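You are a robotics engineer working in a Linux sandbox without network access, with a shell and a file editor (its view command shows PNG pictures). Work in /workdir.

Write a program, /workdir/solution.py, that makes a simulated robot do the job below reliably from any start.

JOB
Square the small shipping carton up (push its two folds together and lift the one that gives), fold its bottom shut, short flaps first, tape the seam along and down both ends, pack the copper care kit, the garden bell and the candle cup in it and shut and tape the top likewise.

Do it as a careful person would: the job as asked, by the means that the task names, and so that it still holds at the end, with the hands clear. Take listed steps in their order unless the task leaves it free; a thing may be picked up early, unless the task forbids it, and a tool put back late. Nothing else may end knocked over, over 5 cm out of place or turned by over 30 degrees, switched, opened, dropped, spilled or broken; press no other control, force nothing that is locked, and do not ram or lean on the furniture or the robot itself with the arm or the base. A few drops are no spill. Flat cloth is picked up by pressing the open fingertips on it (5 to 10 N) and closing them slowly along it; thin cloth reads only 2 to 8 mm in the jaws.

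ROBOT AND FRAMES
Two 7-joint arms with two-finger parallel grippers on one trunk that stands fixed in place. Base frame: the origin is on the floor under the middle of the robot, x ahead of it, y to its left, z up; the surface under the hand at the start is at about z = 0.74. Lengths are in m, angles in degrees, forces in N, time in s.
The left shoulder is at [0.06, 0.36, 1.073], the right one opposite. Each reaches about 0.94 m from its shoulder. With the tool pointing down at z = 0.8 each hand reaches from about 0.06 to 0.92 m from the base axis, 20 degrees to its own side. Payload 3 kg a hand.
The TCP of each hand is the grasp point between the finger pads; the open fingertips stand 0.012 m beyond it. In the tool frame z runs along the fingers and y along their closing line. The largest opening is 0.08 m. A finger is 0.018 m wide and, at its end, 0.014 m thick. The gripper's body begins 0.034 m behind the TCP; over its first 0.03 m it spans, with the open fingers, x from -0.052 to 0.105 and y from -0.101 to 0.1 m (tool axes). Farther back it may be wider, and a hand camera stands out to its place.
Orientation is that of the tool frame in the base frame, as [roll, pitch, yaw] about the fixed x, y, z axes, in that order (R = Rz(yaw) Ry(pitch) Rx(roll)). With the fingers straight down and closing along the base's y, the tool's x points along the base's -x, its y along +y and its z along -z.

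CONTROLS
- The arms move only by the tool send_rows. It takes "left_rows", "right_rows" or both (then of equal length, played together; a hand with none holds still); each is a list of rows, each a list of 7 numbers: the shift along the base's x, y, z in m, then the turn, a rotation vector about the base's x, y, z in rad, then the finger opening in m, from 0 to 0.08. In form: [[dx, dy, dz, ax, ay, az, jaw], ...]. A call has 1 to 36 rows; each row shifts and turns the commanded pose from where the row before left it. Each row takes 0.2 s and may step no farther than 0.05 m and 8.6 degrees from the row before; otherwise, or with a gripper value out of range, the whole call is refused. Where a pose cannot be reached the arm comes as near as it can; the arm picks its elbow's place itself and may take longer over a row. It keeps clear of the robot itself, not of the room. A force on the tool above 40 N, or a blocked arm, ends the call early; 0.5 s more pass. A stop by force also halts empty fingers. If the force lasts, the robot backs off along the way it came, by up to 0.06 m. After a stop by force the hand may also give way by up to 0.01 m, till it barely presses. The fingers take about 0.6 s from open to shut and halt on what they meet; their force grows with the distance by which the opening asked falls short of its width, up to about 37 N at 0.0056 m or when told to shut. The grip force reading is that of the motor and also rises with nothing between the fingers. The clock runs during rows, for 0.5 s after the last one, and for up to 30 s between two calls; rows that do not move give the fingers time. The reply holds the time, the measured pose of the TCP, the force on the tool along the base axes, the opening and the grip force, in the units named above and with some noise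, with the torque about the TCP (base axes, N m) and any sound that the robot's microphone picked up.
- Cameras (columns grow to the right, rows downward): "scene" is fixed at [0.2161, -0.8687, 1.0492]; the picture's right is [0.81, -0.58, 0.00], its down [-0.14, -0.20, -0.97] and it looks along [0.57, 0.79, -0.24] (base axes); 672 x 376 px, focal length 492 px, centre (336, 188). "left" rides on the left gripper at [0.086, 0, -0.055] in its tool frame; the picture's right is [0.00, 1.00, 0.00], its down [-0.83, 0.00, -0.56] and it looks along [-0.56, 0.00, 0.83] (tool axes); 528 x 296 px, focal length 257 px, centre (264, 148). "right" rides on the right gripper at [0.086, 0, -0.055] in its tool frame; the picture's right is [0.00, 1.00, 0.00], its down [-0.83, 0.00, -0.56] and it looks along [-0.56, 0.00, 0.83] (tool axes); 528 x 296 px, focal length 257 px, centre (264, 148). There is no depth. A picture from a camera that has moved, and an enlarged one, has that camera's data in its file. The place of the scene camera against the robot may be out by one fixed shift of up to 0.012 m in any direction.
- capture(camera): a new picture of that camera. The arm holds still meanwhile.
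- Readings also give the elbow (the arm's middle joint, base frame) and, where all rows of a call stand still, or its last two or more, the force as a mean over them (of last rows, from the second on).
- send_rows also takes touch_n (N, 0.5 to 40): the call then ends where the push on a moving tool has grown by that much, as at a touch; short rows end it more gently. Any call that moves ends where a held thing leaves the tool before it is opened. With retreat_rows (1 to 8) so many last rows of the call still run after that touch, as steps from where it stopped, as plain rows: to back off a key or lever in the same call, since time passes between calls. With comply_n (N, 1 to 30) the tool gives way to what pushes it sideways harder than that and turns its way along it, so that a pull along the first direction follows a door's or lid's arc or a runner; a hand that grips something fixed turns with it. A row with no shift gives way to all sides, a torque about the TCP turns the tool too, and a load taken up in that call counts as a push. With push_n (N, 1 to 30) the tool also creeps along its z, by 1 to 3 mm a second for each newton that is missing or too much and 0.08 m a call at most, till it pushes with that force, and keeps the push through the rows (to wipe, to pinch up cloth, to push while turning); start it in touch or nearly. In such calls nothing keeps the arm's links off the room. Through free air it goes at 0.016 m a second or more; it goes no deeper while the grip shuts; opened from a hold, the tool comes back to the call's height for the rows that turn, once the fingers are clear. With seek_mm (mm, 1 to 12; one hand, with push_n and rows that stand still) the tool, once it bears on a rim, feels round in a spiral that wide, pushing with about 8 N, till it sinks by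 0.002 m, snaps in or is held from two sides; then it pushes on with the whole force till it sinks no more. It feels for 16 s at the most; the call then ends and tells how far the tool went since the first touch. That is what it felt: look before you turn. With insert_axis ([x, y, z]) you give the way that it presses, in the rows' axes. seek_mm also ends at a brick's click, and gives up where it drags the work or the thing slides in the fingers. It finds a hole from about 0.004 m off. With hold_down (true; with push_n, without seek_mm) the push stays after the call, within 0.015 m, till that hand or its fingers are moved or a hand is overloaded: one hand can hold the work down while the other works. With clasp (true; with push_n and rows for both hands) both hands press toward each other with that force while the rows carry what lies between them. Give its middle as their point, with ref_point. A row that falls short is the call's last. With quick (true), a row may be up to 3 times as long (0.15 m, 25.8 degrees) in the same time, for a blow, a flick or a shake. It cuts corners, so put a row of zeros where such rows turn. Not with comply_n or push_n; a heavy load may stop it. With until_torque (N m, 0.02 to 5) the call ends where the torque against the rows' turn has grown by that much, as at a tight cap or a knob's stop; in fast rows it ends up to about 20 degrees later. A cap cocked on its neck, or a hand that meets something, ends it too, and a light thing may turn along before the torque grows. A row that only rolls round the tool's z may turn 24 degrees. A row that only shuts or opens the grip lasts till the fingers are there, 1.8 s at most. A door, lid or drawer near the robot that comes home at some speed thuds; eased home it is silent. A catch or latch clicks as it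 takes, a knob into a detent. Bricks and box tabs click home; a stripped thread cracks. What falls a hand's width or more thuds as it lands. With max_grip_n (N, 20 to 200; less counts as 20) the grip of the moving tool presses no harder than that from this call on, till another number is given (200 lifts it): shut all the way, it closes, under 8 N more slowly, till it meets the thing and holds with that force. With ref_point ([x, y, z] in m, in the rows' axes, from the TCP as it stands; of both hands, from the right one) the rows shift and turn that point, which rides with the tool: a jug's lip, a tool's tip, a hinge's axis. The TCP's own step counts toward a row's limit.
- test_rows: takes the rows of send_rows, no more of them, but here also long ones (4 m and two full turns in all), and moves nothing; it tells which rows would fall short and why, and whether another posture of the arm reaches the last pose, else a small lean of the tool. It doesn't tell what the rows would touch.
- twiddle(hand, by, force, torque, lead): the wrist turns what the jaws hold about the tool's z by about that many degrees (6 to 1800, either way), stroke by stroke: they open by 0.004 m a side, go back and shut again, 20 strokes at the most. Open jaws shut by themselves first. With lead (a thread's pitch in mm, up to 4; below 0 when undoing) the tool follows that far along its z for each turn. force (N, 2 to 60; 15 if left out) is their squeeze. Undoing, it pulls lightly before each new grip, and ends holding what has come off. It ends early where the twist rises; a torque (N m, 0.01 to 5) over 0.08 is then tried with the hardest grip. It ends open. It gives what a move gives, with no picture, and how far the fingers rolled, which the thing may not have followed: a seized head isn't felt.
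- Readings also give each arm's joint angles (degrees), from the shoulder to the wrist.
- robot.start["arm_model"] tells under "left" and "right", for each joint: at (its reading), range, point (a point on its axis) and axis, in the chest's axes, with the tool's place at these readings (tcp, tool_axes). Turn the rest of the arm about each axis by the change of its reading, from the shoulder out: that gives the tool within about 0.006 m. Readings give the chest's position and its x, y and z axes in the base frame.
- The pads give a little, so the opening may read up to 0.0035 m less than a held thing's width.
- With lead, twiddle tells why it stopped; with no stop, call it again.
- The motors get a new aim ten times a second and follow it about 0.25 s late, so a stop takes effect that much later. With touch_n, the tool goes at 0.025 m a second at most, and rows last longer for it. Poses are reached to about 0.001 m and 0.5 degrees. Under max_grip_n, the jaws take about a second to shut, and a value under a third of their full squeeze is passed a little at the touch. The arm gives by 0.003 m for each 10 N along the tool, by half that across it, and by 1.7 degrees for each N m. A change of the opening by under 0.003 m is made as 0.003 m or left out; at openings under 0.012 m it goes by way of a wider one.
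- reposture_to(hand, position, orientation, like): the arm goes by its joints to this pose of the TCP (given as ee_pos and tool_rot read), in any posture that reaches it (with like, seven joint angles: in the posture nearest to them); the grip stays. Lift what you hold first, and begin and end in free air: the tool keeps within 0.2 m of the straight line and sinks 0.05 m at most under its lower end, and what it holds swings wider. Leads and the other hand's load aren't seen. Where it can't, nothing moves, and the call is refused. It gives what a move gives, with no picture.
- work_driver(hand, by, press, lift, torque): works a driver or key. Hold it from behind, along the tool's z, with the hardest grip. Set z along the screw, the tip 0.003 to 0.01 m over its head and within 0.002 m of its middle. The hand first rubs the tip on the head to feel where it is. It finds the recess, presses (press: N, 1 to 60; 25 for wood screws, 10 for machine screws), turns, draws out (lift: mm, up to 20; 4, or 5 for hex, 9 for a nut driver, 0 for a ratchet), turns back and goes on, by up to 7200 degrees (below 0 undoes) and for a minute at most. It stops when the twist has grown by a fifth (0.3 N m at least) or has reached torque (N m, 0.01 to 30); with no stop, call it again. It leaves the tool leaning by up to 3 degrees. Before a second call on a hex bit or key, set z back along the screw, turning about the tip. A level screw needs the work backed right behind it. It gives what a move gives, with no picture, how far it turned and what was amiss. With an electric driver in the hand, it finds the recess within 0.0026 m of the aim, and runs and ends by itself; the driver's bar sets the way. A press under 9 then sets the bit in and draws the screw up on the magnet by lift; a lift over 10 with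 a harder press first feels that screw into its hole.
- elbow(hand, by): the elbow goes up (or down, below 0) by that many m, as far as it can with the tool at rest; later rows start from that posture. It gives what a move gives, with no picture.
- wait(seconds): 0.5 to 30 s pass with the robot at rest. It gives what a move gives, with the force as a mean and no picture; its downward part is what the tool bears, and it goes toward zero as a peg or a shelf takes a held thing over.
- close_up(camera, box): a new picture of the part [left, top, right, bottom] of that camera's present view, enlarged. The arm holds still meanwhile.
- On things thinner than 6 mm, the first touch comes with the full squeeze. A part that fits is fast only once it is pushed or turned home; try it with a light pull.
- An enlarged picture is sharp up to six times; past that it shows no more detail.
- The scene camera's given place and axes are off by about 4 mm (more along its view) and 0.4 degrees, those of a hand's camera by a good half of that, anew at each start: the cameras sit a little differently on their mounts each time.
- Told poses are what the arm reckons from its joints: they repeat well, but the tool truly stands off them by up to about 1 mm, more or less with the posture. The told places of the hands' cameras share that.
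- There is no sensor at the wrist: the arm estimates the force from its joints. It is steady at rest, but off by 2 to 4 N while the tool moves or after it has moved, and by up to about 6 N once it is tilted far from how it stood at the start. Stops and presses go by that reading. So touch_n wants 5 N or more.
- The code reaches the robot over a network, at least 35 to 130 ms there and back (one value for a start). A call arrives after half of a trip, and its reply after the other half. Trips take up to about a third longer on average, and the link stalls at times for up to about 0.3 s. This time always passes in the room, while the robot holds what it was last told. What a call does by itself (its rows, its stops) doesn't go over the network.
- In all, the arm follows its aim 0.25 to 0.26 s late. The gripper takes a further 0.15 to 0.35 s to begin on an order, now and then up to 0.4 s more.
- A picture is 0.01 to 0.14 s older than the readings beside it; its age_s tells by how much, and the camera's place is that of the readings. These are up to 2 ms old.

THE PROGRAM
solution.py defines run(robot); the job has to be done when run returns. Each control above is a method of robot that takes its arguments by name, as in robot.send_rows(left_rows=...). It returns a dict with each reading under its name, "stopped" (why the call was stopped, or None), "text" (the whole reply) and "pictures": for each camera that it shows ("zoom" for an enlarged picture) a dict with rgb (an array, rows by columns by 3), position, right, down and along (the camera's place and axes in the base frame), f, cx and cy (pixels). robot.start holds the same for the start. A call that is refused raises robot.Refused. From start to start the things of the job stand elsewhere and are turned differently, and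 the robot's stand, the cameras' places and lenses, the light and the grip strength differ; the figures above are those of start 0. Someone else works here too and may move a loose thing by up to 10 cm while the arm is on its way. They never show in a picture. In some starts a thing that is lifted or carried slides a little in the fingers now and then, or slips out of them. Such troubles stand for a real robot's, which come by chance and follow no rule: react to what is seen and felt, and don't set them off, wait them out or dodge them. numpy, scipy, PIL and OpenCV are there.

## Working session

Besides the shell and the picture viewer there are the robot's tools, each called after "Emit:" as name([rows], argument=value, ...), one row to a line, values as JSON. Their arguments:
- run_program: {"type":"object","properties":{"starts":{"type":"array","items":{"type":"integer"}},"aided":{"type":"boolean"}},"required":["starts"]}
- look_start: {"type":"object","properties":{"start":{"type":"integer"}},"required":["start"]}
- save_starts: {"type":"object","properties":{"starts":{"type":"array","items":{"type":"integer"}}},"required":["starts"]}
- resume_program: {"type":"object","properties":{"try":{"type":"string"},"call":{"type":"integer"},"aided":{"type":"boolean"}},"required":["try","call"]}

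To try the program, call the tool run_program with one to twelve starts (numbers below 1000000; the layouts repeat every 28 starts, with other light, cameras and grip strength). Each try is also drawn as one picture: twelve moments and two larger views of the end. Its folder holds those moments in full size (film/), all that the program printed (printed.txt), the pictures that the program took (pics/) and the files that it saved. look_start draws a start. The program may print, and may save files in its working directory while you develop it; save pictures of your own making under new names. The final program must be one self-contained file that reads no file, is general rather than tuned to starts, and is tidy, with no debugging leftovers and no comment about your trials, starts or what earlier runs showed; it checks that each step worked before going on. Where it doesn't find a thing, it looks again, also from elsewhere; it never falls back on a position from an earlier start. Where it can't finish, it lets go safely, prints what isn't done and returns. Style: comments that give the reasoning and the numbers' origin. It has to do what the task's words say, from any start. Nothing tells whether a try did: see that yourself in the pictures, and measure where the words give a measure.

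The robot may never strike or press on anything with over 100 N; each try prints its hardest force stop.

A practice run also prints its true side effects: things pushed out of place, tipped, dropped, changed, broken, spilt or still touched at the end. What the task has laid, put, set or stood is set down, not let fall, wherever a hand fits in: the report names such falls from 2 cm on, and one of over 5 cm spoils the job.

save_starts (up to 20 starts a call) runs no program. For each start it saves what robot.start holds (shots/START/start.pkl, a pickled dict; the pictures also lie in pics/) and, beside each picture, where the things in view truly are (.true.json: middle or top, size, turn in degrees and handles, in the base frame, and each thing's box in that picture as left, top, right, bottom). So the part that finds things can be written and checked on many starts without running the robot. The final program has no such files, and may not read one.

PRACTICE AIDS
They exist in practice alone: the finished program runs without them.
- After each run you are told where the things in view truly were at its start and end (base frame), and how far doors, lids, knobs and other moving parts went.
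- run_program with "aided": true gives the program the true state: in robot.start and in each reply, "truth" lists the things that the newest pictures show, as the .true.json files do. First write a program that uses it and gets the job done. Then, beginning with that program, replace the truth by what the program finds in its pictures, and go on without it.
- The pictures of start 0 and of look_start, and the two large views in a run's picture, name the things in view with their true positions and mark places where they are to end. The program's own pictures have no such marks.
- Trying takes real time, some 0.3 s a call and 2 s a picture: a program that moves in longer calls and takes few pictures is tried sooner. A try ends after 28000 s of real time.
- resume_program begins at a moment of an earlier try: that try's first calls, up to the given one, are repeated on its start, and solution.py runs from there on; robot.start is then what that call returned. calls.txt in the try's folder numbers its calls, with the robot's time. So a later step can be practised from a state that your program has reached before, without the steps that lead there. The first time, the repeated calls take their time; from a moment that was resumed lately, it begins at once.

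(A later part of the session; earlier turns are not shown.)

```bash
cd /workdir && cat src/c_things.py src/d_1_views.py
```

```text
# ---------------------------------------------------------------------------------------
# The things of the job (sizes measured on them)
# ---------------------------------------------------------------------------------------
BOARD = 0.0036           # thickness of the corrugated board
HALF_LONG = 0.1118       # middle of the box to the middle of a short wall
HALF_SHORT = 0.0768      # middle of the box to the middle of a long wall
WALL = 0.111             # height of the walls
FLAP = 0.075             # hinge to free edge
FLAT_SHEAR = -88.0       # the flat carton is a tube that is sheared this far


def block(low, high):
    """The corners of a block whose edges run along the axes."""
    return np.array([(x, y, z) for x in (low[0], high[0]) for y in (low[1], high[1])
                     for z in (low[2], high[2])], float)


def rings(*profile):
    """Points of a body of revolution about z, from (height, radius) pairs."""
    around = np.arange(0, 360, 10)
    return np.vstack([np.column_stack([r * cos(around), r * sin(around), np.full(len(around), z)])
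                      for z, r in profile])


class Box(namedtuple("Box", "stance centre yaw shear flaps", defaults=(0.0, (0.0,) * 4))):
    """The carton. `stance` is "lying" (on a long wall), "inverted" (on its top flaps) or
    "upright". `centre` is the point of the table under its middle, `yaw` the direction
    of the long walls and `shear` how far the short walls lean that way. On the flat
    carton, yaw thus points from the raised fold, which gives, to the other one.
    `flaps` holds how far the upper flaps are bent inward: the short ones at +along and
    -along, then the long ones at +across and -across."""

    @property
    def is_flat(self):
        return self.shear < -80

    @property
    def along(self):
        return heading(self.yaw)

    @property
    def across(self):
        return heading(self.yaw + 90)

    @property
    def hinge(self):
        """Height over the table of the upper long flaps' hinges."""
        return FLAP + WALL + 0.0005 if self.stance == "inverted" else WALL + 0.002

    def point(self, along, across, up):
        """A point in the box's own directions; `up` counts from the long flaps' hinges."""
        return self.centre + along * self.along + across * self.across + (self.hinge + up) * EZ

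    def shape(self):
        """Convex parts: the four upper flaps, the walls as one, and straight lower flaps."""
        long, short = HALF_LONG - BOARD / 2, HALF_SHORT - BOARD / 2     # inside
        if self.stance == "lying":
            wide, axis = EZ, -self.across
            middle = self.centre + (BOARD + short * cos(self.shear)) * EZ
        else:
            wide, axis, middle = self.across, EZ, self.point(0, 0, -WALL / 2)
        slanted = wide * cos(self.shear) + self.along * sin(self.shear)
        square = self.along * cos(self.shear) - wide * sin(self.shear)
        # Of each wall: the middle of its inside, its direction, its outward normal and
        # its half length. The short flaps are hinged one board lower than the long ones.
        sides = [(middle + s * long * self.along, slanted, s * square, short, BOARD) for s in (1, -1)]
        sides += [(middle + s * short * slanted, self.along, s * wide, long, 0.0) for s in (1, -1)]
        upper, walls, lower = [], [], []
        for (inside, direction, out, half, lowered), angle in zip(sides, self.flaps):
            centre = inside + out * BOARD / 2
            panel = block((-half, -BOARD / 2, -WALL / 2), (half, BOARD / 2, WALL / 2))
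            flap = block((0.002 - half, -BOARD / 2, 0), (half - 0.002, BOARD / 2, FLAP))
            bent = [direction, out * cos(angle) + axis * sin(angle), axis * cos(angle) - out * sin(angle)]
            hinge = (WALL / 2 + 0.001 - lowered) * axis
            walls.append(centre + panel @ [direction, out, axis])
            upper.append(centre + hinge + flap @ bent)
            lower.append(centre - hinge + flap @ [direction, out, -axis])
        return upper + [np.vstack(walls)] + ([] if self.stance == "upright" else lower)


SIZE = {"kit": (0.092, 0.050, 0.032), "bell": (0.053, 0.053, 0.051), "cup": (0.049, 0.049, 0.038)}
GOOD_SHAPE = {
    "kit": [block((-0.045, -0.0247, 0), (0.045, 0.0247, 0.033))],
    "bell": [rings((0, 0.0263), (0.002, 0.0263), (0.011, 0.0225)),
             rings((0.011, 0.0225), (0.024, 0.0205), (0.032, 0.016), (0.038, 0.0107), (0.041, 0.003))],
    "cup": [rings((0, 0.0225), (0.038, 0.0233))]}


class Good(namedtuple("Good", "name centre yaw tipped", defaults=(0.0, False))):
    """A thing to be packed; `centre` is the point of the table under its middle. Tipped,
    the kit lies on a long side and the round ones lie with their axis along `yaw`."""

    @property
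    def tilt(self):
        return rot(EX if self.name == "kit" else EY, 90 * self.tipped)

    @property
    def size(self):
        return np.abs(self.tilt @ SIZE[self.name])

    @property
    def round(self):
        return self.name != "kit" and not self.tipped

    def shape(self):
        R = rot(EZ, self.yaw) @ self.tilt
        return [self.centre + self.size[2] / 2 * EZ + (part - SIZE[self.name][2] / 2 * EZ) @ R.T
                for part in GOOD_SHAPE[self.name]]


GUN_HEIGHT = 0.029                      # of the gun's origin, as it lies
ROLL_AT, ROLL_RADIUS = vec(0.1295, 0.027, 0), 0.053
ROLLER_AT = vec(0.2368, -0.0324, 0)     # the pressure roller, 12 mm in radius
HANDLE = np.vstack([block((-0.058, -y, -z), (0.0685, y, z)) for y, z in ((0.0105, 0.0135), (0.006, 0.018))])
ROLL = ROLL_AT + rings((-0.0235, ROLL_RADIUS), (0.027, ROLL_RADIUS))
HUB = ROLL_AT + rings((0.0257, 0.037))


class Gun(namedtuple("Gun", "p R")):
    """The tape gun's frame: origin in the middle of the handle, x toward the nose, z along
    the axis of the roll (up as it lies on the table)."""

    def place(self, points):
        return self.p + points @ self.R.T


# ---------------------------------------------------------------------------------------
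# Pictures, and fitting a known shape to them
# ---------------------------------------------------------------------------------------
def ramp(x, low, high):
    return np.clip((x - low) / (high - low), 0, 1)


# Colours by two ratios that shade does not change: warm = log(R/B), green = log(G/sqrt(RB)),
# both 0 on the table. Measured (warm, green): floor and tissue box (0.15, 0), board
# (0.5 to 0.9, 0.05), copper (0.7, -0.05), tape (1.1, 0.2), the gun's red (1, -0.5), the
# kit's blue (-0.8, 0) and the cup's green (-0.1, 0.3). The limits lie between these.
COLOURS = {
    "brown": lambda warm, green: ramp(warm, 0.15, 0.4) * ramp(green, -0.3, -0.15),
    "copper": lambda warm, green: ramp(warm, 0.4, 0.6) * ramp(green, 0.05, 0.0),
    "orange": lambda warm, green: ramp(warm, 0.6, 0.9) * ramp(green, 0.02, 0.12),
    "red": lambda warm, green: ramp(warm, 0.1, 0.3) * ramp(green, -0.1, -0.25),
    "red or orange": lambda warm, green: ramp(warm, 0.25, 0.6),
    "blue": lambda warm, green: ramp(warm, -0.2, -0.45),
    "green": lambda warm, green: ramp(warm, 0.45, 0.25) * ramp(green, 0.06, 0.16),
    "green or brown": lambda warm, green: np.maximum(ramp(warm, 0.15, 0.4), ramp(green, 0.06, 0.16)),
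}


def sample(image, pixels):
    """Interpolated values at an array of (column, row); 0 outside the picture."""
    pixels = np.clip(pixels, -9, 9999).astype(np.float32)
    return cv2.remap(image, pixels[..., 0], pixels[..., 1], cv2.INTER_LINEAR)


class View:
    """A hand camera's picture. A shape is a list of convex parts, each an array of points."""

    def __init__(self, hand, picture, pose, white, mount):
        self.hand, self.picture, self.mount = hand, picture, mount
        self.position = vec(*picture["position"])
        self.axes = np.array([picture[axis] for axis in ("right", "down", "along")], float)
        # The added 4 keeps the grain of black pixels from passing for colour.
        self.rgb = ((picture["rgb"] + 4.0) / white).astype(np.float32)
        red, green, blue = cv2.split(np.log(cv2.GaussianBlur(self.rgb, (0, 0), 0.7)))
        self.warm, self.green, self.light = red - blue, green - (red + blue) / 2, green
        self.masks = {}
        finger = np.vstack([block((-0.012, -0.002, -0.03), (0.012, 0.016, 0.014)),
                            block((-0.014, 0.004, -0.03), (0.014, 0.03, -0.015))]) + pose.jaw / 2 * EY
        self.free = 1 - self.draw([pose.p + finger * (1, side, 1) @ pose.R.T for side in (1, -1)])

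    def mask(self, colour):
        if colour not in self.masks:
            mask = self.masks[colour] = COLOURS[colour](self.warm, self.green).astype(np.float32)
            if colour == "blue":       # fill in the kit's white lettering
                for patch in cv2.findContours(np.uint8(mask > 0.9), cv2.RETR_EXTERNAL, cv2.CHAIN_APPROX_SIMPLE)[0]:
                    cv2.fillConvexPoly(mask, cv2.convexHull(patch), 1)
        return self.masks[colour]

    def in_camera(self, points, mount=None):
        """`mount` is how the camera sits off its told place: a turn and a shift."""
        mount = self.mount if mount is None else mount
        return ((points - self.position) @ self.axes.T - mount[3:]) @ matrix(mount[:3])

    def project(self, points, mount=None):
        local = self.in_camera(points, mount)
        flat = local[..., :2] / np.maximum(local[..., 2:], 0.005)
        # Pixel (0, 0) covers the picture's coordinates from 0 to 1.
        return self.picture["f"] * flat + (self.picture["cx"] - 0.5, self.picture["cy"] - 0.5)

    def faces(self, shape):
        return all(self.in_camera(part)[:, 2].min() > 0.015 for part in shape)

    def draw(self, shape):
        canvas = np.zeros(self.rgb.shape[:2], np.float32)
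        for part in shape:
            corners = np.round(self.project(part) * 16).astype(np.int32)
            cv2.fillConvexPoly(canvas, cv2.convexHull(corners), 1, shift=4)
        return canvas

    def ignore(self, shape):
        self.free *= 1 - self.draw(shape)

    def share(self, shape, colour):
        """How much of what is in sight of a shape has this colour."""
        area = self.draw(shape) * self.free
        return float((area * self.mask(colour)).sum() / max(area.sum(), 1))

    def from_above(self, image, xs, ys, z):
        """The image as it falls on a level plane: a row for each x, a column for each y."""
        return sample(image, self.project(np.stack(np.meshgrid(xs, ys, z, indexing="ij"), -1)[:, :, 0]))

    def outline(self, shape):
        """Spots 3 pixels apart round the shape's outline, as far as it is in sight: the
        two points that each lies between, how far between, its pixel and its normal."""
        pixels = self.project(np.vstack(shape))
        ends, first = [], 0
        for part in shape:
            hull = cv2.convexHull(pixels[first:first + len(part)].astype(np.float32), returnPoints=False)
            ends.append(first + np.column_stack([hull, np.roll(hull, -1)]))
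            first += len(part)
        ends = np.vstack(ends)
        sides = pixels[ends[:, 1]] - pixels[ends[:, 0]]
        reached = np.cumsum(np.linalg.norm(sides, axis=1) + 1e-9)
        way = np.arange(0, reached[-1], 3.0)
        side = np.searchsorted(reached, way)
        length = np.diff(reached, prepend=0)[side]
        between = (1 - (reached[side] - way) / length)[:, None]
        spots = pixels[ends[side, 0]] + between * sides[side]
        normals = sides[side, ::-1] * (1, -1) / length[:, None]
        drawn = self.draw(shape)
        inner, outer = (spots - 2.5 * normals)[None], (spots + 2.5 * normals)[None]
        keep = ((sample(drawn * self.free, inner) > 0.9) & (sample((1 - drawn) * self.free, outer) > 0.9))[0]
        return ends[side][keep], between[keep], spots[keep], normals[keep]

    def edges(self, spots, normals, colour, reach):
        """How far along each normal the colour ends, in pixels; NaN where it does not."""
        steps = np.arange(-reach - 3, reach + 3.1, 0.5)
        pixels = spots[:, None] + steps[:, None] * normals[:, None]
        kernel = np.r_[0, np.ones(5), 0, -np.ones(5), 0].astype(np.float32)[None] / 5
        drop = cv2.filter2D(sample(self.mask(colour), pixels), -1, kernel)[:, 6:-6]
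        best = np.argmax(drop - 0.2 * np.abs(steps[6:-6]) / reach, axis=1)
        rows = np.arange(len(spots))[:, None]
        window = rows, best[:, None] + np.arange(13)
        # To a fraction of a pixel: each colour across the edge is a blend of those on
        # its two sides, and the inner one's parts add up to the edge's place.
        colours = sample(self.rgb, pixels)[window]
        inner, outer = colours[:, :2].mean(axis=1)[:, None], colours[:, -2:].mean(axis=1)[:, None]
        plane = np.cross(inner, outer)
        of_inner = np.maximum((np.cross(colours, outer) * plane).sum(axis=2), 0)
        of_outer = np.maximum((np.cross(inner, colours) * plane).sum(axis=2), 0)
        blend = (of_inner / (of_inner + of_outer + 1e-12))[:, 2:-2]
        found = (drop[rows[:, 0], best] > 0.4) & (sample(self.free, pixels)[window].min(axis=1) > 0.9)
        return np.where(found, steps[best + 6] + 0.5 * (blend.sum(axis=1) - 4.5), np.nan)


def overlap(views, shape, colour):
    """Pixels of the shape that have the colour, less those that have not."""
    return sum(float((view.draw(shape) * view.free * (2 * view.mask(colour) - 1)).sum()) for view in views)


def climb(score, start, strides):
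    """Raise a score by steps along one parameter at a time, halving them four times."""
    best, top = vec(*start), score(start)
    for scale in (1, 0.5, 0.25, 0.125, 0.0625):
        for _ in range(8):
            before = top
            for step in np.diag(strides)[np.nonzero(strides)] * scale:
                for trial in (best + step, best - step):
                    value = score(trial)
                    if value > top:
                        best, top = trial, value
                        break
            if top == before:
                break
    return best


def fit(views, shapes, start, spread, mounts=None):
    """Move the outlines of shapes(parameters), a dict by colour, onto the pictures' edges.
    `spread` is how far each parameter may be expected to be off its start. With
    mounts(parameters), a dict by hand, the cameras' mounts are fitted too.
    Returns the parameters and the share of the outline that has met an edge."""
    start, spread = vec(*start), vec(*spread)

    def mount(view, x):
        return mounts(x)[view.hand] if mounts else view.mount

    def misses(x):
        points = {colour: np.vstack(shape) for colour, shape in shapes(x).items()}
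        parts = []
        for view, colour, ends, between, goals, normals in matches:
            a, b = view.project(points[colour], mount(view, x))[ends.T]
            parts.append(((a + between * (b - a) - goals) * normals).sum(axis=1))
        return np.concatenate(parts)

    x = start
    for reach in (9, 5, 3, 2):
        matches, total = [], 0
        for view in views:
            view.mount = mount(view, x)
            for colour, shape in shapes(x).items():
                ends, between, spots, normals = view.outline(shape)
                if len(spots) and view.faces(shape):
                    total += len(spots)
                    offsets = view.edges(spots, normals, colour, reach)
                    goals, found = spots + offsets[:, None] * normals, np.isfinite(offsets)
                    matches.append((view, colour, ends[found], between[found], goals[found], normals[found]))
        if total < 12:
            return x, 0.0
        for _ in range(3):
            miss = misses(x)
            slope = np.column_stack([(misses(x + step) - miss) * 1000 for step in np.diag(spread) / 1000])
            # Edges of other things count the less the farther off they are. Neighbouring
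            # spots err alike, so each is only trusted to about 2 pixels.
            weighted = slope.T / (1 + (miss / (0.35 * reach)) ** 2) / 2 ** 2
            x = x - spread * np.linalg.solve(weighted @ slope + np.eye(len(x)),
                                             weighted @ miss + (x - start) / spread)
    return x, float((np.abs(misses(x)) < 1.5).sum() / total)
```

```bash
cd /workdir && cat src/d_2_eyes.py src/e_1_plan.py
```

```text
# ---------------------------------------------------------------------------------------
# Finding the things
# ---------------------------------------------------------------------------------------
GOOD_COLOUR = {"kit": "blue", "bell": "brown", "cup": "green or brown"}
CELL = 0.004                                   # of the maps of the table
MAP_X = np.arange(0.44, 0.96, CELL)            # up to the leaflet, whose drawings are brown too
MAP_Y = np.arange(-0.85, 0.52, CELL)


def disc(radius):
    """A kernel that averages a map over a disc."""
    steps = np.arange(-int(radius / CELL), int(radius / CELL) + 1) * CELL
    inside = (np.hypot(*np.meshgrid(steps, steps)) <= radius).astype(np.float32)
    return inside / inside.sum()


def peaks(response, count):
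    """The places on the table of a map's highest peaks, at least 40 mm apart."""
    response, places = response.copy(), []
    for _ in range(count):
        row, column = np.unravel_index(np.argmax(response), response.shape)
        if response[row, column] < 0.15:
            break
        places.append(vec(MAP_X[row], MAP_Y[column], TABLE))
        cv2.circle(response, (int(column), int(row)), int(0.04 / CELL), 0, -1)
    return places


def colour_map(views, colour, height):
    """Where the views show a colour at this height over the table."""
    def total(image_of):
        return sum(view.from_above(image_of(view), MAP_X, MAP_Y, TABLE + height) for view in views)
    return total(lambda view: view.free * view.mask(colour)) / np.maximum(total(lambda view: view.free), 1)


def moved(thing, x):
    return thing._replace(centre=vec(x[0], x[1], TABLE), yaw=x[2])


class Eyes:
    """Each find_ method returns a thing as it is seen now, or raises Trouble."""

    def __init__(self, robot, arms):
        self.robot, self.arms = robot, arms
        self.mount = {hand: np.zeros(6) for hand in HANDS}
        self.white = {}
        self.views = []         # the newest ones

    def shoot(self, *hands):
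        views = self.views = []
        for hand in hands:
            picture = self.robot.capture(camera=hand)["pictures"][hand]
            if hand not in self.white:
                self.white[hand] = self.table_colour(View(hand, picture, self.arms.pose(hand), 1.0, self.mount[hand]))
            views.append(View(hand, picture, self.arms.pose(hand), self.white[hand], self.mount[hand]))
        return views

    @staticmethod
    def table_colour(view):
        """Each camera has its own colour cast, which its first picture of the table shows."""
        xs, ys = np.arange(0.6, 0.87, 0.01), np.arange(-0.6, 0.26, 0.01)
        free, warm, rgb = (view.from_above(image, xs, ys, TABLE) for image in (view.free, view.warm, view.rgb))
        bare = (free > 0.9) & (warm < np.percentile(warm[free > 0.9], 20) + 0.25)
        return np.median(rgb[bare] / rgb[bare][:, 1:2], axis=0) * np.median(rgb[bare][:, 1])

    @staticmethod
    def find_table(view):
        """The near edge (x) and the left edge (y), where the pale top drops into the dark."""
        def edge(places, brightness):
            return places[3:-3][np.argmax(np.median(brightness[6:] - brightness[:-6], axis=1))]

        xs, ys = np.arange(0.43, 0.64, 0.002), np.arange(0.56, 0.2, -0.002)
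        brightness = np.exp(view.light)
        near = edge(xs, view.from_above(brightness, xs, np.arange(-0.1, 0.2, 0.005), TABLE))
        return near, edge(ys, view.from_above(brightness, np.arange(near + 0.02, 0.86, 0.005), ys, TABLE).T)

    # ----- carton ----------------------------------------------------------------------
    def find_flat(self, views):
        brown = colour_map(views, "brown", 0.01) - colour_map(views, "orange", 0.01)
        for place in peaks(cv2.filter2D(brown, -1, disc(0.15)), 1):
            guess = Box("lying", place, 90.0, FLAT_SHEAR)
            rough = max((climb(lambda x: overlap(views, moved(guess, x).shape(), "brown"),
                               (*place[:2], yaw), (0.03, 0.03, 16)) for yaw in (45, 90, 135)),
                        key=lambda x: overlap(views, moved(guess, x).shape(), "brown"))
            # The dark slots between the upper layer's flaps are 35 mm off the middle,
            # away from the fold that gives.
            flat = moved(guess, rough)
            if self.slots(views, flat._replace(yaw=flat.yaw + 180)) > self.slots(views, flat):
                flat = flat._replace(yaw=wrap(flat.yaw + 180))
            x, met = fit(views, lambda x: {"brown": moved(flat, x).shape()}, (*flat.centre[:2], flat.yaw), (0.02, 0.02, 5))
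            if met > 0.4 and max(view.share(moved(flat, x).shape(), "brown") for view in views) > 0.95:
                return moved(flat, x)
        raise Trouble("the flat carton is not in sight")

    @staticmethod
    def slots(views, flat):
        """How much darker than the board the darkest line near the slots' place is."""
        across = np.r_[-0.12:-0.065:0.005, 0.065:0.12:0.005][None, :, None]
        points = flat.centre + 0.009 * EZ + np.arange(0.02, 0.05, 0.001)[:, None, None] * flat.along + across * flat.across
        lines = [sample(view.light, view.project(points)).mean(axis=1) for view in views]
        return max(np.median(line) - line.min() for line in lines)

    def calibrate(self, views, flat):
        """Fit the cameras' mounts together with the flat carton, seen from several sides.
        The mounts are known to be off by about 0.25 degrees and 2 to 3 mm."""
        def mounts(x):
            return {"left": x[3:9], "right": x[9:]}

        x, met = fit(views, lambda x: {"brown": moved(flat, x).shape()}, np.r_[flat.centre[:2], flat.yaw, np.zeros(12)],
                     [0.02, 0.02, 5] + [0.005, 0.005, 0.005, 0.002, 0.002, 0.003] * 2, mounts)
        if met < 0.7:
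            raise Trouble("the pictures of the flat carton do not agree")
        self.mount = mounts(x)
        return moved(flat, x)

    def find_box(self, views, guesses):
        """The first of the guesses that can be made to fit well, else the best one."""
        best, top = None, 0.55
        for guess in guesses:
            box, met = self.fit_box(views, guess)
            if met > top:
                best, top = box, met
            if top > 0.75:
                break
        self.met = top
        if best is None:
            raise Trouble("the carton is not in sight")
        return best

    @staticmethod
    def fit_box(views, guess):
        def box(x):
            return moved(guess, x)._replace(shear=x[3], flaps=tuple(x[4:]))

        def score(x):
            # A flap inside the others' outline is taken to be as expected.
            return overlap(views, box(x).shape(), "brown") - 3 * np.abs(x[4:] - guess.flaps).sum()

        standing = guess.stance != "lying"
        x = np.r_[guess.centre[:2], guess.yaw, guess.shear, guess.flaps]
        x = climb(score, x, (0.04, 0.04, 16, 4 if standing else 24, 0, 0, 0, 0))
        for index in range(4, 8) if standing else ():
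            x = max((np.where(np.arange(8) == index, angle, x) for angle in (x[index], *range(-90, 100, 10))), key=score)
        x = climb(score, x, (0.008, 0.008, 4, 4, 0, 0, 0, 0))
        x, met = fit(views, lambda x: {"brown": box(x).shape()}, x, [0.01, 0.01, 4, 4] + [12 if standing else 2] * 4)
        return box(x), met

    @staticmethod
    def has_moved(views, box):
        """Whether a place 2 cm or more away explains the pictures clearly better."""
        views = [view for view in views if view.faces(box.shape())]

        def score(x):
            return overlap(views, moved(box, x).shape(), "brown")

        here = np.r_[box.centre[:2], box.yaw]
        best = climb(score, here, (0.04, 0.04, 0))
        return np.linalg.norm(best - here) > 0.02 and score(best) - score(here) > 0.05 * abs(score(best))

    @staticmethod
    def short_flap_angles(views, box):
        """Folded short flaps lie inside the box's outline. Their free edges are sought
        as the step from their lit top to the dark inside."""
        angles = np.arange(66.0, 125)
        found = []
        for end in (1, -1):
            slanted = box.across * cos(box.shear) + box.along * sin(box.shear)
            inward = -end * np.cross(slanted, EZ)
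            hinge = box.point(end * HALF_LONG, 0, -BOARD) + np.linspace(-0.06, 0.06, 25)[:, None] * slanted
            directions = (sin(angles)[:, None] * inward + cos(angles)[:, None] * EZ)[:, None]
            steps, counts = 0, 0
            for view in views:
                # The long flap and wall on the camera's side hide a part.
                side = np.sign((view.position - box.centre) @ box.across)
                wall = block((-HALF_LONG, side * HALF_SHORT, -WALL), (HALF_LONG, side * HALF_SHORT, 0))
                clear = view.free * (1 - view.draw([box.shape()[2 if side > 0 else 3],
                                                    np.array([box.point(*corner) for corner in wall])]))
                on, off = (view.project(hinge + (FLAP + beyond) * directions) for beyond in (-0.003, 0.003))
                seen = sample(clear, on) * sample(clear, off)
                steps += (seen * np.clip(sample(view.light, on) - sample(view.light, off), -0.5, 1)).sum(axis=1)
                counts += seen.sum(axis=1)
            response = steps / np.maximum(counts, 8)
            strong = np.maximum(response - 0.75 * response.max(), 0)
            found.append(float(strong @ angles / strong.sum()) if response.max() > 0.15 else 0.0)
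        return found

    @staticmethod
    def is_taped(view, box):
        """Whether there is tape on both sides of the seam, end to end, and down the near wall."""
        def covered(places):
            pixels = view.project(np.array([[box.point(*place) for place in places]]))
            return np.mean(sample(view.mask("orange"), pixels) > 0.5) > 0.85

        return all(covered([(along, across, BOARD) for along in np.arange(-0.105, 0.106, 0.005)]) and
                   covered([(-HALF_LONG - BOARD / 2, across, up) for up in np.arange(-0.03, -0.007, 0.002)])
                   for across in (-0.008, 0.008))

    # ----- goods -----------------------------------------------------------------------
    @staticmethod
    def is_in_box(name, view, box):
        """From above, each good shows a few hundred pixels of its colour in the opening."""
        colour = {"kit": "blue", "bell": "copper", "cup": "green"}[name]
        opening = view.draw([np.array([box.point(x, y, 0) for x in (-0.105, 0.105) for y in (-0.07, 0.07)])])
        lit = cv2.blur(view.mask(colour) * (view.light > -2.2), (3, 3)) > 0.7
        return (opening * view.free * lit).sum() > 60

    def find_good(self, name, views, box):
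        """On the table, beside the carton. It is only taken to lie tipped over if it does
        not fit standing."""
        for view in views:
            view.ignore(box.shape())
        chart = colour_map(views, GOOD_COLOUR[name], 0.02)
        places = peaks(1.6 * cv2.filter2D(chart, -1, disc(0.024)) - 2 * cv2.filter2D(chart, -1, disc(0.06)), 4)
        best, top = None, 0.5
        for tipped, yaws in ((False, (0, 60, 120) if name == "kit" else (0,)), (True, range(0, 360, 60))):
            needed = top + 0.2 * tipped
            for start in [Good(name, place, yaw, tipped) for place in places for yaw in yaws]:
                good, rating = self.rate_good(views, start)
                if rating > max(top, needed):
                    best, top = good, rating
            if top > 0.75:
                break
        self.met = top
        if best is None:
            raise Trouble(f"the {name} is not in sight")
        return best

    @staticmethod
    def rate_good(views, start):
        colour = GOOD_COLOUR[start.name]
        turn = 0 if start.round else 16
        x = climb(lambda x: overlap(views, moved(start, x).shape(), colour), (*start.centre[:2], start.yaw), (0.008, 0.008, turn))
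        x, met = fit(views, lambda x: {colour: moved(start, x).shape()}, x, (0.01, 0.01, max(turn, 0.001)))
        good = moved(start, x)
        # Seen from above, bell and cup are both copper discs; the cup's wall adds green.
        areas = [view.draw(good.shape()) * view.free for view in views]
        green = sum((area * view.green).sum() for area, view in zip(areas, views)) / max(np.sum(areas), 1)
        if good.name != "kit" and (green > 0.015) != (good.name == "cup"):
            return good, 0.0
        return good, met * min(1.0, max(view.share(good.shape(), colour) for view in views) / 0.7)

    # ----- tape gun --------------------------------------------------------------------
    def find_gun(self, views):
        """The gun as it lies on the table. Its red hub is found first, then its handle."""
        def gun(x):
            return Gun(vec(x[0], x[1], TABLE + GUN_HEIGHT) - rot(EZ, x[2]) @ ROLL_AT, rot(EZ, x[2]))

        def shapes(x):
            handle, hub, roll = (gun(x).place(part) for part in (HANDLE, HUB, ROLL))
            return {"red": [handle, hub], "red or orange": [handle, roll]}

        def score(x):
            return overlap(views, shapes(x)["red"], "red")

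        for place in peaks(cv2.filter2D(colour_map(views, "red", 0.055), -1, disc(0.035)), 2):
            x = max((vec(*place[:2], yaw) for yaw in range(-180, 180, 6)), key=score)
            x, met = fit(views, shapes, climb(score, x, (0.008, 0.008, 4)), (0.01, 0.01, 5))
            self.met = met
            if met > 0.5:
                return gun(x)
        raise Trouble("the tape gun is not in sight")

    def find_slide(self, grip):
        """How the gun sits off the given grip: (x, z, turn about y) in its own frame, the
        ways in which it can slide between the jaws. The right camera sees its handle from
        30 mm away and a bit of the roll."""
        view, = self.shoot("right")
        tool = self.arms.pose("right")
        in_sight = np.maximum(HANDLE, (-0.024, -1, -1))       # the rest is behind the camera

        def shapes(x):
            # From so near, the rest of the mount's error shows; x[3:] takes it up.
            R = tool.R @ grip.R.T
            turned = R @ rot(EZ, x[4]) @ rot(EY, x[2])
            gun = Gun(tool.p + R @ vec(x[0], x[3], x[1]) - turned @ grip.p, turned)
            return {"red": [gun.place(in_sight)], "red or orange": [gun.place(in_sight), gun.place(ROLL)]}

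        x = climb(lambda x: overlap([view], shapes(x)["red"], "red"), np.zeros(5), (0, 0.004, 4, 0.002, 0))
        for _ in range(3):
            x, met = fit([view], shapes, x, (0.005, 0.005, 5, 0.002, 2))
        self.met = met
        if met < 0.3:
            raise Trouble("the gun is not in the fingers")
        return x[:3]


# ---------------------------------------------------------------------------------------
# Places, and the planning of grasps
# ---------------------------------------------------------------------------------------
# The box stands here: within both arms' reach, with room to turn it over in front of the
# leaflet, and where the right wrist can follow the tape gun down both of its ends.
WORK = vec(0.68, -0.10, TABLE)
# The hands rest where their cameras see the box from the front left and the front right.
REST = {hand: view_pose(WORK + 0.12 * EZ, -50 * SIDE[hand], 39, 0.5) for hand in HANDS}
REST_JOINTS = {"left": (8, -5, 22, 106, 3, 74, -21), "right": (2, -17, 6, 118, 5, 75, -43)}
# Views of each hand's half of the table. The later ones are for what the first one misses.
LOOKOUTS = {
    "left": [view_pose(vec(x, y, TABLE), turn, slant, 0.57) for x, y, turn, slant in
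             ((0.75, 0.12, 0, 22), (0.82, 0.26, 0, 30), (0.80, -0.02, -25, 30), (0.62, 0.12, -40, 15))],
    "right": [view_pose(vec(x, y, TABLE), turn, slant, 0.55) for x, y, turn, slant in
              ((0.79, -0.48, 0, 27), (0.82, -0.64, -15, 32), (0.80, -0.30, 15, 30), (0.62, -0.48, 30, 15))]}
OVER_ALL = 1.06     # a TCP this high clears the highest flap, 0.26 m over the table

# The gun is held by the very front of its handle: what the roller presses with is limited
# by the leverage that prises the jaws open. The camera is over the handle's rear, which
# keeps the last joint in its range from one end wall to the other. In the gun's frame:
GUN_GRIP = Pose(vec(0.062, 0, 0), leaning(180, -10))

# How the goods are held for packing and where they go. All three are stacked in the 70 mm
# strip that the top's short flaps do not sweep: the kit across the bottom, the bell and
# the cup on it. The hand only fits into the box with its bar along the seam and its camera
# over a long wall, and the leans lift the camera over that wall.
# ahead, up: the TCP from the good's foot; across, height: the TCP in the box.
Packing = namedtuple("Packing", "ahead up lean box_lean across height")
PACKING = {"kit": Packing(0.028, 0.030, 18, 30, -0.030, 0.052),
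           "bell": Packing(0.0, 0.024, 28, 28, -0.033, 0.061),
           "cup": Packing(0.0, 0.038, 6, 6, 0.022, 0.075)}
PARK_X = {"kit": 0.60, "cup": 0.69, "bell": 0.78}   # the tallest farthest from the left wrist

Obstacle = namedtuple("Obstacle", "centre yaw size round")


def block_points(low, high):
    axes = [np.linspace(a, b, 2 + int((b - a) / 0.015)) for a, b in zip(low, high)]
    return np.stack(np.meshgrid(*axes), -1).reshape(-1, 3)


# The open hand in its tool frame: fingers, bar, motor and camera.
HAND_POINTS = np.vstack([
    block_points((-0.009, 0.036, -0.034), (0.009, 0.054, 0.012)),
    block_points((-0.009, -0.054, -0.034), (0.009, -0.036, 0.012)),
    block_points((-0.024, -0.101, -0.064), (0.024, 0.101, -0.034)),
    block_points((-0.052, -0.03, -0.1), (-0.03, 0.03, -0.06)),
    block_points((0.074, -0.02, -0.086), (0.113, 0.02, -0.047))])


def distance_to(points, thing):
    """How far points are beside or above a thing on the table (negative: inside it)."""
    local = (points - thing.centre) @ rot(EZ, thing.yaw)
    if thing.round:
        beside = np.hypot(local[:, 0], local[:, 1]) - thing.size[0] / 2
    else:
        beside = (np.abs(local[:, :2]) - vec(*thing.size[:2]) / 2).max(axis=1)
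    return np.maximum(beside, local[:, 2] - thing.size[2])


def clearance(pose, obstacles):
    """The least distance between the open hand and the obstacles or, for all but the
    fingers, the table. The leaflet leans back from x = 0.91, or from behind the good."""
    points = HAND_POINTS @ pose.R.T + pose.p
    body = points[HAND_POINTS[:, 2] < -0.033]
    behind = max(0.91, pose.p[0] + 0.06) + 0.3 * (body[:, 2] - TABLE) - body[:, 0]
    return min([body[:, 2].min() - TABLE, behind.min()] + [distance_to(points, o).min() for o in obstacles])


def stretch(pose):
    """Distance from the left shoulder to the wrist, which the arm limits to 0.715 m. The
    wrist is 0.207 m behind the TCP and 0.088 m off the tool's axis (from the arm model)."""
    to_shoulder = vec(0.06, 0.36, 1.073) - (pose.p - 0.207 * pose.R[:, 2])
    axial = to_shoulder @ pose.R[:, 2]
    return np.hypot(axial, np.linalg.norm(to_shoulder - axial * pose.R[:, 2]) - 0.088)


def strain(pose):
    """0 where the left arm reaches a pose with ease, 1 near its limits."""
    twist = swing_twist("left", pose.R)[1]
    return max(0.0, (stretch(pose) - 0.64) / 0.055, (twist - 75) / 25, (-190 - twist) / 30)


def footprint(thing):
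    corners = np.array([(x, y, 0) for x in (-0.5, 0, 0.5) for y in (-0.5, 0, 0.5)]) * thing.size
    return corners @ rot(EZ, thing.yaw).T + thing.centre


def grasps(good, ahead, up, leans, obstacles):
    """Ways to take a good with the left hand, the best first, as (pose, toward, lean)."""
    rated = []
    for toward in np.arange(-180, 180, 15) if good.round else (good.yaw, good.yaw + 180):
        for lean in leans:
            pose = Pose(good.centre + ahead * heading(toward) + up * EZ, leaning(toward, lean), OPEN)
            room = clearance(pose, obstacles)
            load = max(strain(pose), strain(pose._replace(p=pose.p + 0.1 * EZ)))
            if room > 0.003 and load < 1.3:
                cost = load + max(0.0, 0.02 - room) / 0.01 + abs(lean) / 100
                rated.append((cost + abs(wrap(toward + 90)) / 1000, pose, toward, lean))
    return [entry[1:] for entry in sorted(rated, key=lambda entry: entry[0])]


def packing(good):
    """A cup that lies on its side has to be held lower, by its widest part."""
    how = PACKING[good.name]
    lower = 0.012 if good.tipped and good.name == "cup" else 0.0
    return how._replace(up=how.up - lower, height=how.height - lower)
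```

```bash
cd /workdir && sed -n 1,360p src/e_2_job.py
```

```text
# ---------------------------------------------------------------------------------------
# The job
# ---------------------------------------------------------------------------------------
class Job:
    """Each step raises Trouble if a check fails, and can be begun again after recover()."""

    def __init__(self, robot):
        self.arms = Arms(robot)
        self.eyes = Eyes(robot, self.arms)
        self.table = None       # near edge (x) and left edge (y)
        self.box = self.gun = None      # as last seen; the gun as it lay on the table
        self.goods = {}         # those that are still on the table
        self.taken_from = {}    # by hand: the pose in which it took what it holds
        self.squaring_y = WORK[1]
        self.calibrated = False

    def steps(self):
        return [
            ("find the things", self.survey),
            ("move the goods aside", self.park_goods),
            ("square the carton up", self.square_up),
            ("stand it up", self.stand_up),
            ("fold the bottom's short flaps", self.fold_short_flaps),
            ("fold the bottom's long flaps", self.fold_long_flaps),
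            ("tape the bottom", self.seal),
            ("turn the box over", self.turn_over),
            ("spread the top's long flaps", self.spread_long_flaps),
            ("pack the care kit", lambda: self.pack("kit")),
            ("pack the bell", lambda: self.pack("bell")),
            ("pack the cup", lambda: self.pack("cup")),
            ("raise the top's long flaps", self.raise_long_flaps),
            ("fold the top's short flaps", self.fold_short_flaps),
            ("fold the top's long flaps", self.fold_long_flaps),
            ("tape the top", self.seal),
        ]

    def attempt(self, name, step):
        """Returns whether the step could be done. If not, the hands are empty and clear."""
        for tries in range(5):
            try:
                if tries and self.box is not None:
                    self.look_at_box()
                step()
                return True
            except Trouble as trouble:
                print(f"Trying to {name}: {trouble}")
                self.recover()
        return False

    def recover(self):
        """Put back what the hands hold and bring them to rest, as far as that goes."""
        actions = [lambda: self.back_off("right"), lambda: self.back_off("left"), self.put_good_back,
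                   lambda: self.rest("left"), self.put_gun_back, lambda: self.rest("right")]
        for action in actions:
            for _ in range(2):
                try:
                    action()
                    break
                except Trouble as trouble:
                    print(f"Getting clear: {trouble}")

    def holds(self, hand):
        """The gun's handle, the thinnest thing that is carried, reads 22 mm."""
        if not 0.015 < self.arms.gap(hand) < 0.065:
            self.taken_from.pop(hand, None)
        return hand in self.taken_from

    def back_off(self, hand):
        arms = self.arms
        p, R, jaw = arms.pose(hand)
        if not self.holds(hand):
            if jaw < 0.045:
                arms.grip(hand, 0.05)
            p = p - 0.025 * at_height(R[:, 2], 0)      # fingers that point at a wall leave it
        arms.move(speed=0.1, **{hand: [Pose(p), Pose(at_height(p, max(p[2], OVER_ALL)))]})

    # ----- helpers ---------------------------------------------------------------------
    def rise_and_fly(self, height=OVER_ALL, **goals):
        """First straight up, then to the goals."""
        starts = {hand: self.arms.aim[hand].p for hand in goals}
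        self.arms.fly(**{h: [Pose(at_height(p, max(p[2], height))), goals[h]] for h, p in starts.items()})

    def rest(self, *hands):
        hands = hands or HANDS
        self.rise_and_fly(**{hand: REST[hand]._replace(jaw=None if self.holds(hand) else OPEN) for hand in hands})
        for hand in hands:
            if not self.holds(hand):
                self.arms.take_posture(hand, REST_JOINTS[hand])

    def both(self, pose_of, steps, speed, touch=None):
        """Move the hands in mirror image through pose_of(hand, *step) for each step."""
        ways = {hand: [pose_of(hand, *step) for step in steps] for hand in HANDS}
        return self.arms.move(speed=speed, turn=25, touch=touch, **ways)

    def approach(self, pose_of, steps):
        """Fly both hands to the box, and make sure that it is still there."""
        self.arms.fly(**{hand: [pose_of(hand, *step) for step in steps] for hand in HANDS})
        self.confirm_box()

    # ----- looking ---------------------------------------------------------------------
    def confirm_box(self):
        if self.eyes.has_moved(self.eyes.shoot(*HANDS), self.box):
            raise Trouble("the carton is not where it was")

    def search(self, find, *hands, height=OVER_ALL):
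        """Look from one lookout after the other until find(views) succeeds."""
        for index in range(len(LOOKOUTS["left"])):
            self.rise_and_fly(height, **{hand: LOOKOUTS[hand][index] for hand in hands})
            try:
                return find(self.eyes.shoot(*hands))
            except Trouble as trouble:
                last = trouble
        raise last

    def look_at_box(self, expected=None):
        """From the resting poses, or else from the lookouts. The carton should be as
        expected, but may still be as it was."""
        def find(views):
            if expected is None and self.box.is_flat:
                return self.eyes.find_flat(views)
            return self.eyes.find_box(views, [self.box] if expected is None else [expected, self.box])

        try:
            self.box = find(self.eyes.shoot(*HANDS))
        except Trouble:
            self.box = self.search(find, *HANDS)
            self.rest()
        return self.box

    def survey(self):
        def find_flat(views):
            self.table = self.table or self.eyes.find_table(views[0])
            return self.eyes.find_flat(views)

        self.box = self.search(find_flat, *HANDS, height=0)
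        self.gun = self.search(self.eyes.find_gun, "right")
        self.look_at_goods(SIZE)
        # While squaring, the right camera is low and reaches 0.385 m to the right of the
        # lower long wall's middle; it has to stay clear of the gun's roll.
        self.squaring_y = max(WORK[1] - 0.01, self.gun.place(ROLL_AT)[1] + ROLL_RADIUS + 0.385)

    def look_at_goods(self, names):
        missing = list(names)

        def find(views):
            for name in list(missing):
                try:
                    self.goods[name] = self.eyes.find_good(name, views, self.box)
                    missing.remove(name)
                except Trouble:
                    pass
            if missing:
                raise Trouble(f"the {missing[0]} is not in sight")

        self.search(find, "left")

    # ----- goods -----------------------------------------------------------------------
    def obstacles(self, name):
        others = [good for good in self.goods.values() if good.name != name]
        if self.box.is_flat:
            return others
        return others + [Obstacle(self.box.centre, self.box.yaw, (0.23, 2 * (HALF_SHORT + FLAP), 0.19), False)]

    def packing_grasp(self, good):
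        """The pose in which a good can be taken for packing as it stands, or None."""
        how = packing(good)
        for pose, _, _ in grasps(good, how.ahead, how.up, [how.lean], self.obstacles(good.name)):
            if strain(pose) < 0.9:
                return pose
        return None

    def strip_start(self):
        """Turning the box over, the left camera comes down to 26 mm over the table up to
        0.245 m to the left of the box's middle. The goods wait beyond that."""
        return max(self.squaring_y, WORK[1]) + 0.255

    def is_parked(self, good):
        return footprint(good)[:, 1].min() > self.strip_start() - 0.008 and self.packing_grasp(good) is not None

    def parking_places(self, good):
        """Free places in the strip, the best first."""
        near, left = self.table
        half = good.size[0] / 2
        first = self.strip_start() + half
        rated = []
        for x in np.arange(near + 0.04, 0.81, 0.015):
            for y in np.arange(first, max(left - half - 0.015, first) + 0.001, 0.015):
                place = good._replace(centre=vec(x, y, TABLE), yaw=-90.0)
                room = min([0.05] + [distance_to(footprint(place), o).min() for o in self.obstacles(good.name)])
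                if room > 0.025:
                    cost = abs(x - PARK_X[good.name]) + 0.5 * abs(y - first - 0.02) + 10 * (0.05 - room)
                    rated.append((cost, place))
        return [place for _, place in sorted(rated, key=lambda entry: entry[0])]

    def plan_parking(self, good):
        """A grasp and the pose in which the hand sets the good down, or None."""
        obstacles = self.obstacles(good.name)
        places = self.parking_places(good)[:12]
        for grasp, toward, lean in grasps(good, 0.0, 0.024, (0, 10, 20, 30, 40), obstacles)[:8]:
            turns = (0, -30, 30, -60, 60, -90, 90) if good.round else (wrap(-90 - toward), wrap(90 - toward))
            for place in places:
                for turn in sorted(turns, key=abs):
                    goal = Pose(at_height(place.centre, grasp.p[2]), leaning(toward + turn, lean))
                    if strain(goal) > 1 or clearance(goal, obstacles) < 0.008:
                        continue
                    way = [Pose(p + dz * EZ, R) for (p, R, _), heights in
                           ((grasp, (0.1, 0, 0.07)), (goal, (0.07, 0, 0.1))) for dz in heights]
                    if self.arms.can_fly("left", way):
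                        return grasp, goal
        return None

    def take(self, good, grasp):
        """Close the left hand on a good, after a look from above and one from beside it."""
        arms = self.arms
        arms.fly(left=Pose(grasp.p + 0.1 * EZ, grasp.R, OPEN))
        seen = self.goods[good.name] = self.eyes.find_good(good.name, self.eyes.shoot("left"), self.box)
        turn = 0.0 if good.round else wrap(seen.yaw - good.yaw, 180)
        if np.linalg.norm(seen.centre - good.centre) > 0.02 or abs(turn) > 15:
            raise Trouble(f"the {good.name} is not where it was")
        grasp = Pose(seen.centre + rot(EZ, turn) @ (grasp.p - good.centre), rot(EZ, turn) @ grasp.R)
        arms.move(left=Pose(grasp.p + 0.05 * EZ, grasp.R), speed=0.1)
        if arms.move(left=grasp, touch=12):
            raise Trouble(f"a finger came down on the {good.name}")
        if self.eyes.shoot("left")[0].share(seen.shape(), GOOD_COLOUR[good.name]) < 0.5:
            raise Trouble(f"the {good.name} is not between the fingers")
        arms.grip("left", 0.0)
        self.taken_from["left"] = grasp
        if not self.holds("left"):
            raise Trouble(f"the fingers missed the {good.name}")

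    def set_down(self, goal, jaw=OPEN):
        """Lower the left hand's load. If it has slid in the fingers, it lands early."""
        self.arms.move(left=Pose(goal.p + 0.025 * EZ, goal.R), speed=0.07)
        self.arms.move(left=Pose(goal.p + 0.0005 * EZ), touch=7)
        self.arms.grip("left", jaw)
        self.taken_from.pop("left", None)

    def put_good_back(self):
        if self.holds("left"):
            p, R, _ = self.taken_from["left"]
            self.rise_and_fly(left=Pose(at_height(p, 1.0), R))
            self.set_down(Pose(p, R))

    def park(self, goods):
        """Move one of these goods into the strip: the tallest that the hand can get at."""
        for good in sorted(goods, key=lambda good: -good.size[2]):
            plan = self.plan_parking(good)
            if plan:
                grasp, goal = plan
                self.take(good, grasp)
                # 0.07 m lifts its foot over the other goods.
                self.arms.move(left=self.arms.shifted("left", 0.07 * EZ), speed=0.08)
                self.arms.fly(left=Pose(goal.p + 0.07 * EZ, goal.R), speed=0.15)
                return self.set_down(goal)
        raise Trouble("there is no way to move the goods aside")

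    def park_goods(self):
        for _ in range(7):
            self.look_at_goods(self.goods)
            waiting = [good for good in self.goods.values() if not self.is_parked(good)]
            if not waiting:
                return
            self.park(waiting)
        raise Trouble("the goods are still in the way")

    def pack(self, name):
        arms, box = self.arms, self.box
        try:
            self.look_at_goods([name])
        except Trouble:
            # It may have slipped out over the box.
            arms.fly(left=view_pose(box.point(0, 0, 0), -60, 5, 0.32))
            if not self.eyes.is_in_box(name, *self.eyes.shoot("left"), box):
                raise
            del self.goods[name]
            return
        if self.packing_grasp(self.goods[name]) is None:
            self.park_goods()
        good = self.goods[name]
        how = packing(good)
        self.take(good, self.packing_grasp(good))
        goal = Pose(box.centre + how.across * box.across + how.height * EZ, leaning(box.yaw - 90, how.box_lean))
        above = Pose(at_height(goal.p, 1.0), goal.R)
        arms.move(left=Pose(at_height(arms.aim["left"].p, 1.0)), speed=0.1)
        arms.fly(left=above, speed=0.15)
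        self.confirm_box()
        self.set_down(goal, 0.07)
        arms.move(left=above, speed=0.1)
        if not self.eyes.is_in_box(name, *self.eyes.shoot("left"), box):
            raise Trouble(f"the {name} is not seen in the box")
        del self.goods[name]

    # ----- the flat carton -------------------------------------------------------------
    def slide_flat(self):
        """Slide the carton under the open right fingers to where it is squared."""
        arms = self.arms
        goal = vec(WORK[0], self.squaring_y - 0.075, TABLE)
        for _ in range(6):
            self.rise_and_fly(0.9, right=view_pose(self.box.centre, 0, 22, 0.42))
            flat = self.box = self.eyes.find_flat(self.eyes.shoot("right"))
            turn = wrap(90 - flat.yaw)
            if np.linalg.norm(goal - flat.centre) < 0.012 and abs(turn) < 4:
                return
            turn = np.clip(turn, -60, 60)

            def pose(t, up):
                p = flat.centre + t * (goal - flat.centre) + up * EZ
                return tip_pose(p, leaning(180 + (t - 0.5) * turn), OPEN, TIP_MIDDLE)

            arms.fly(right=[pose(0, 0.12), pose(0, 0.025)])
            # The carton is 12 mm thick; 5 mm less gives about 12 N.
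            arms.move(right=pose(0, 0.007), speed=0.03)
            arms.move(right=pose(1, 0.007), speed=0.08, turn=20)
            arms.move(right=pose(1, 0.1))
            self.box = flat._replace(centre=goal, yaw=flat.yaw + turn)
        raise Trouble("the flat carton does not slide into place")

    def calibrate(self):
        """Three views for each camera, from different sides and distances."""
        views = self.eyes.shoot(*HANDS)
        for hand in HANDS:
            target = self.box.centre + (0.06 * EY if hand == "left" else 0)
            for turn, slant, distance in ((10, 28, 0.30), (-100, 32, 0.36)):
                self.arms.fly(**{hand: view_pose(target, turn * SIDE[hand], slant, distance)})
                views += self.eyes.shoot(hand)
            self.rest(hand)
        self.box = self.eyes.calibrate(views, self.box)
        self.calibrated = True

    def square_up(self):
        if self.box.is_flat:
            self.slide_flat()
            self.rest()
            if self.calibrated:
                self.look_at_box()
            else:
                self.calibrate()
        if abs(self.box.shear) > 15:
            self.push_folds()
        if abs(self.box.shear) > 15:
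            raise Trouble("the carton does not stay square")

    def push_folds(self):
        """Push the folds together. The right one gives: it is led up and over in an arc."""
        arms, box = self.arms, self.box
        opened = 90 + box.shear
        middle = box.centre + 0.075 * cos(opened) * box.along       # of the lower long wall

        def tip(hand, out, up, lean=5, edge=TIP_FAR_SIDE):
            R = leaning(box.yaw if hand == "left" else box.yaw + 180, -lean)
            return tip_pose(middle + SIDE[hand] * out * box.along + up * EZ, R, 0.05, edge)

        def arc(angle, more, rise=0.0):
            """The right fold swings on a short wall, 0.15 m, round the lower wall's edge."""
            radius, angle = 0.15 + more, max(angle, opened + 0.4)
            return tip("right", 0.11 + radius * cos(angle), BOARD + radius * sin(angle) + rise)

        arms.fly(left=tip("left", 0.125, 0.08), right=arc(0, 0.015, 0.07))
```

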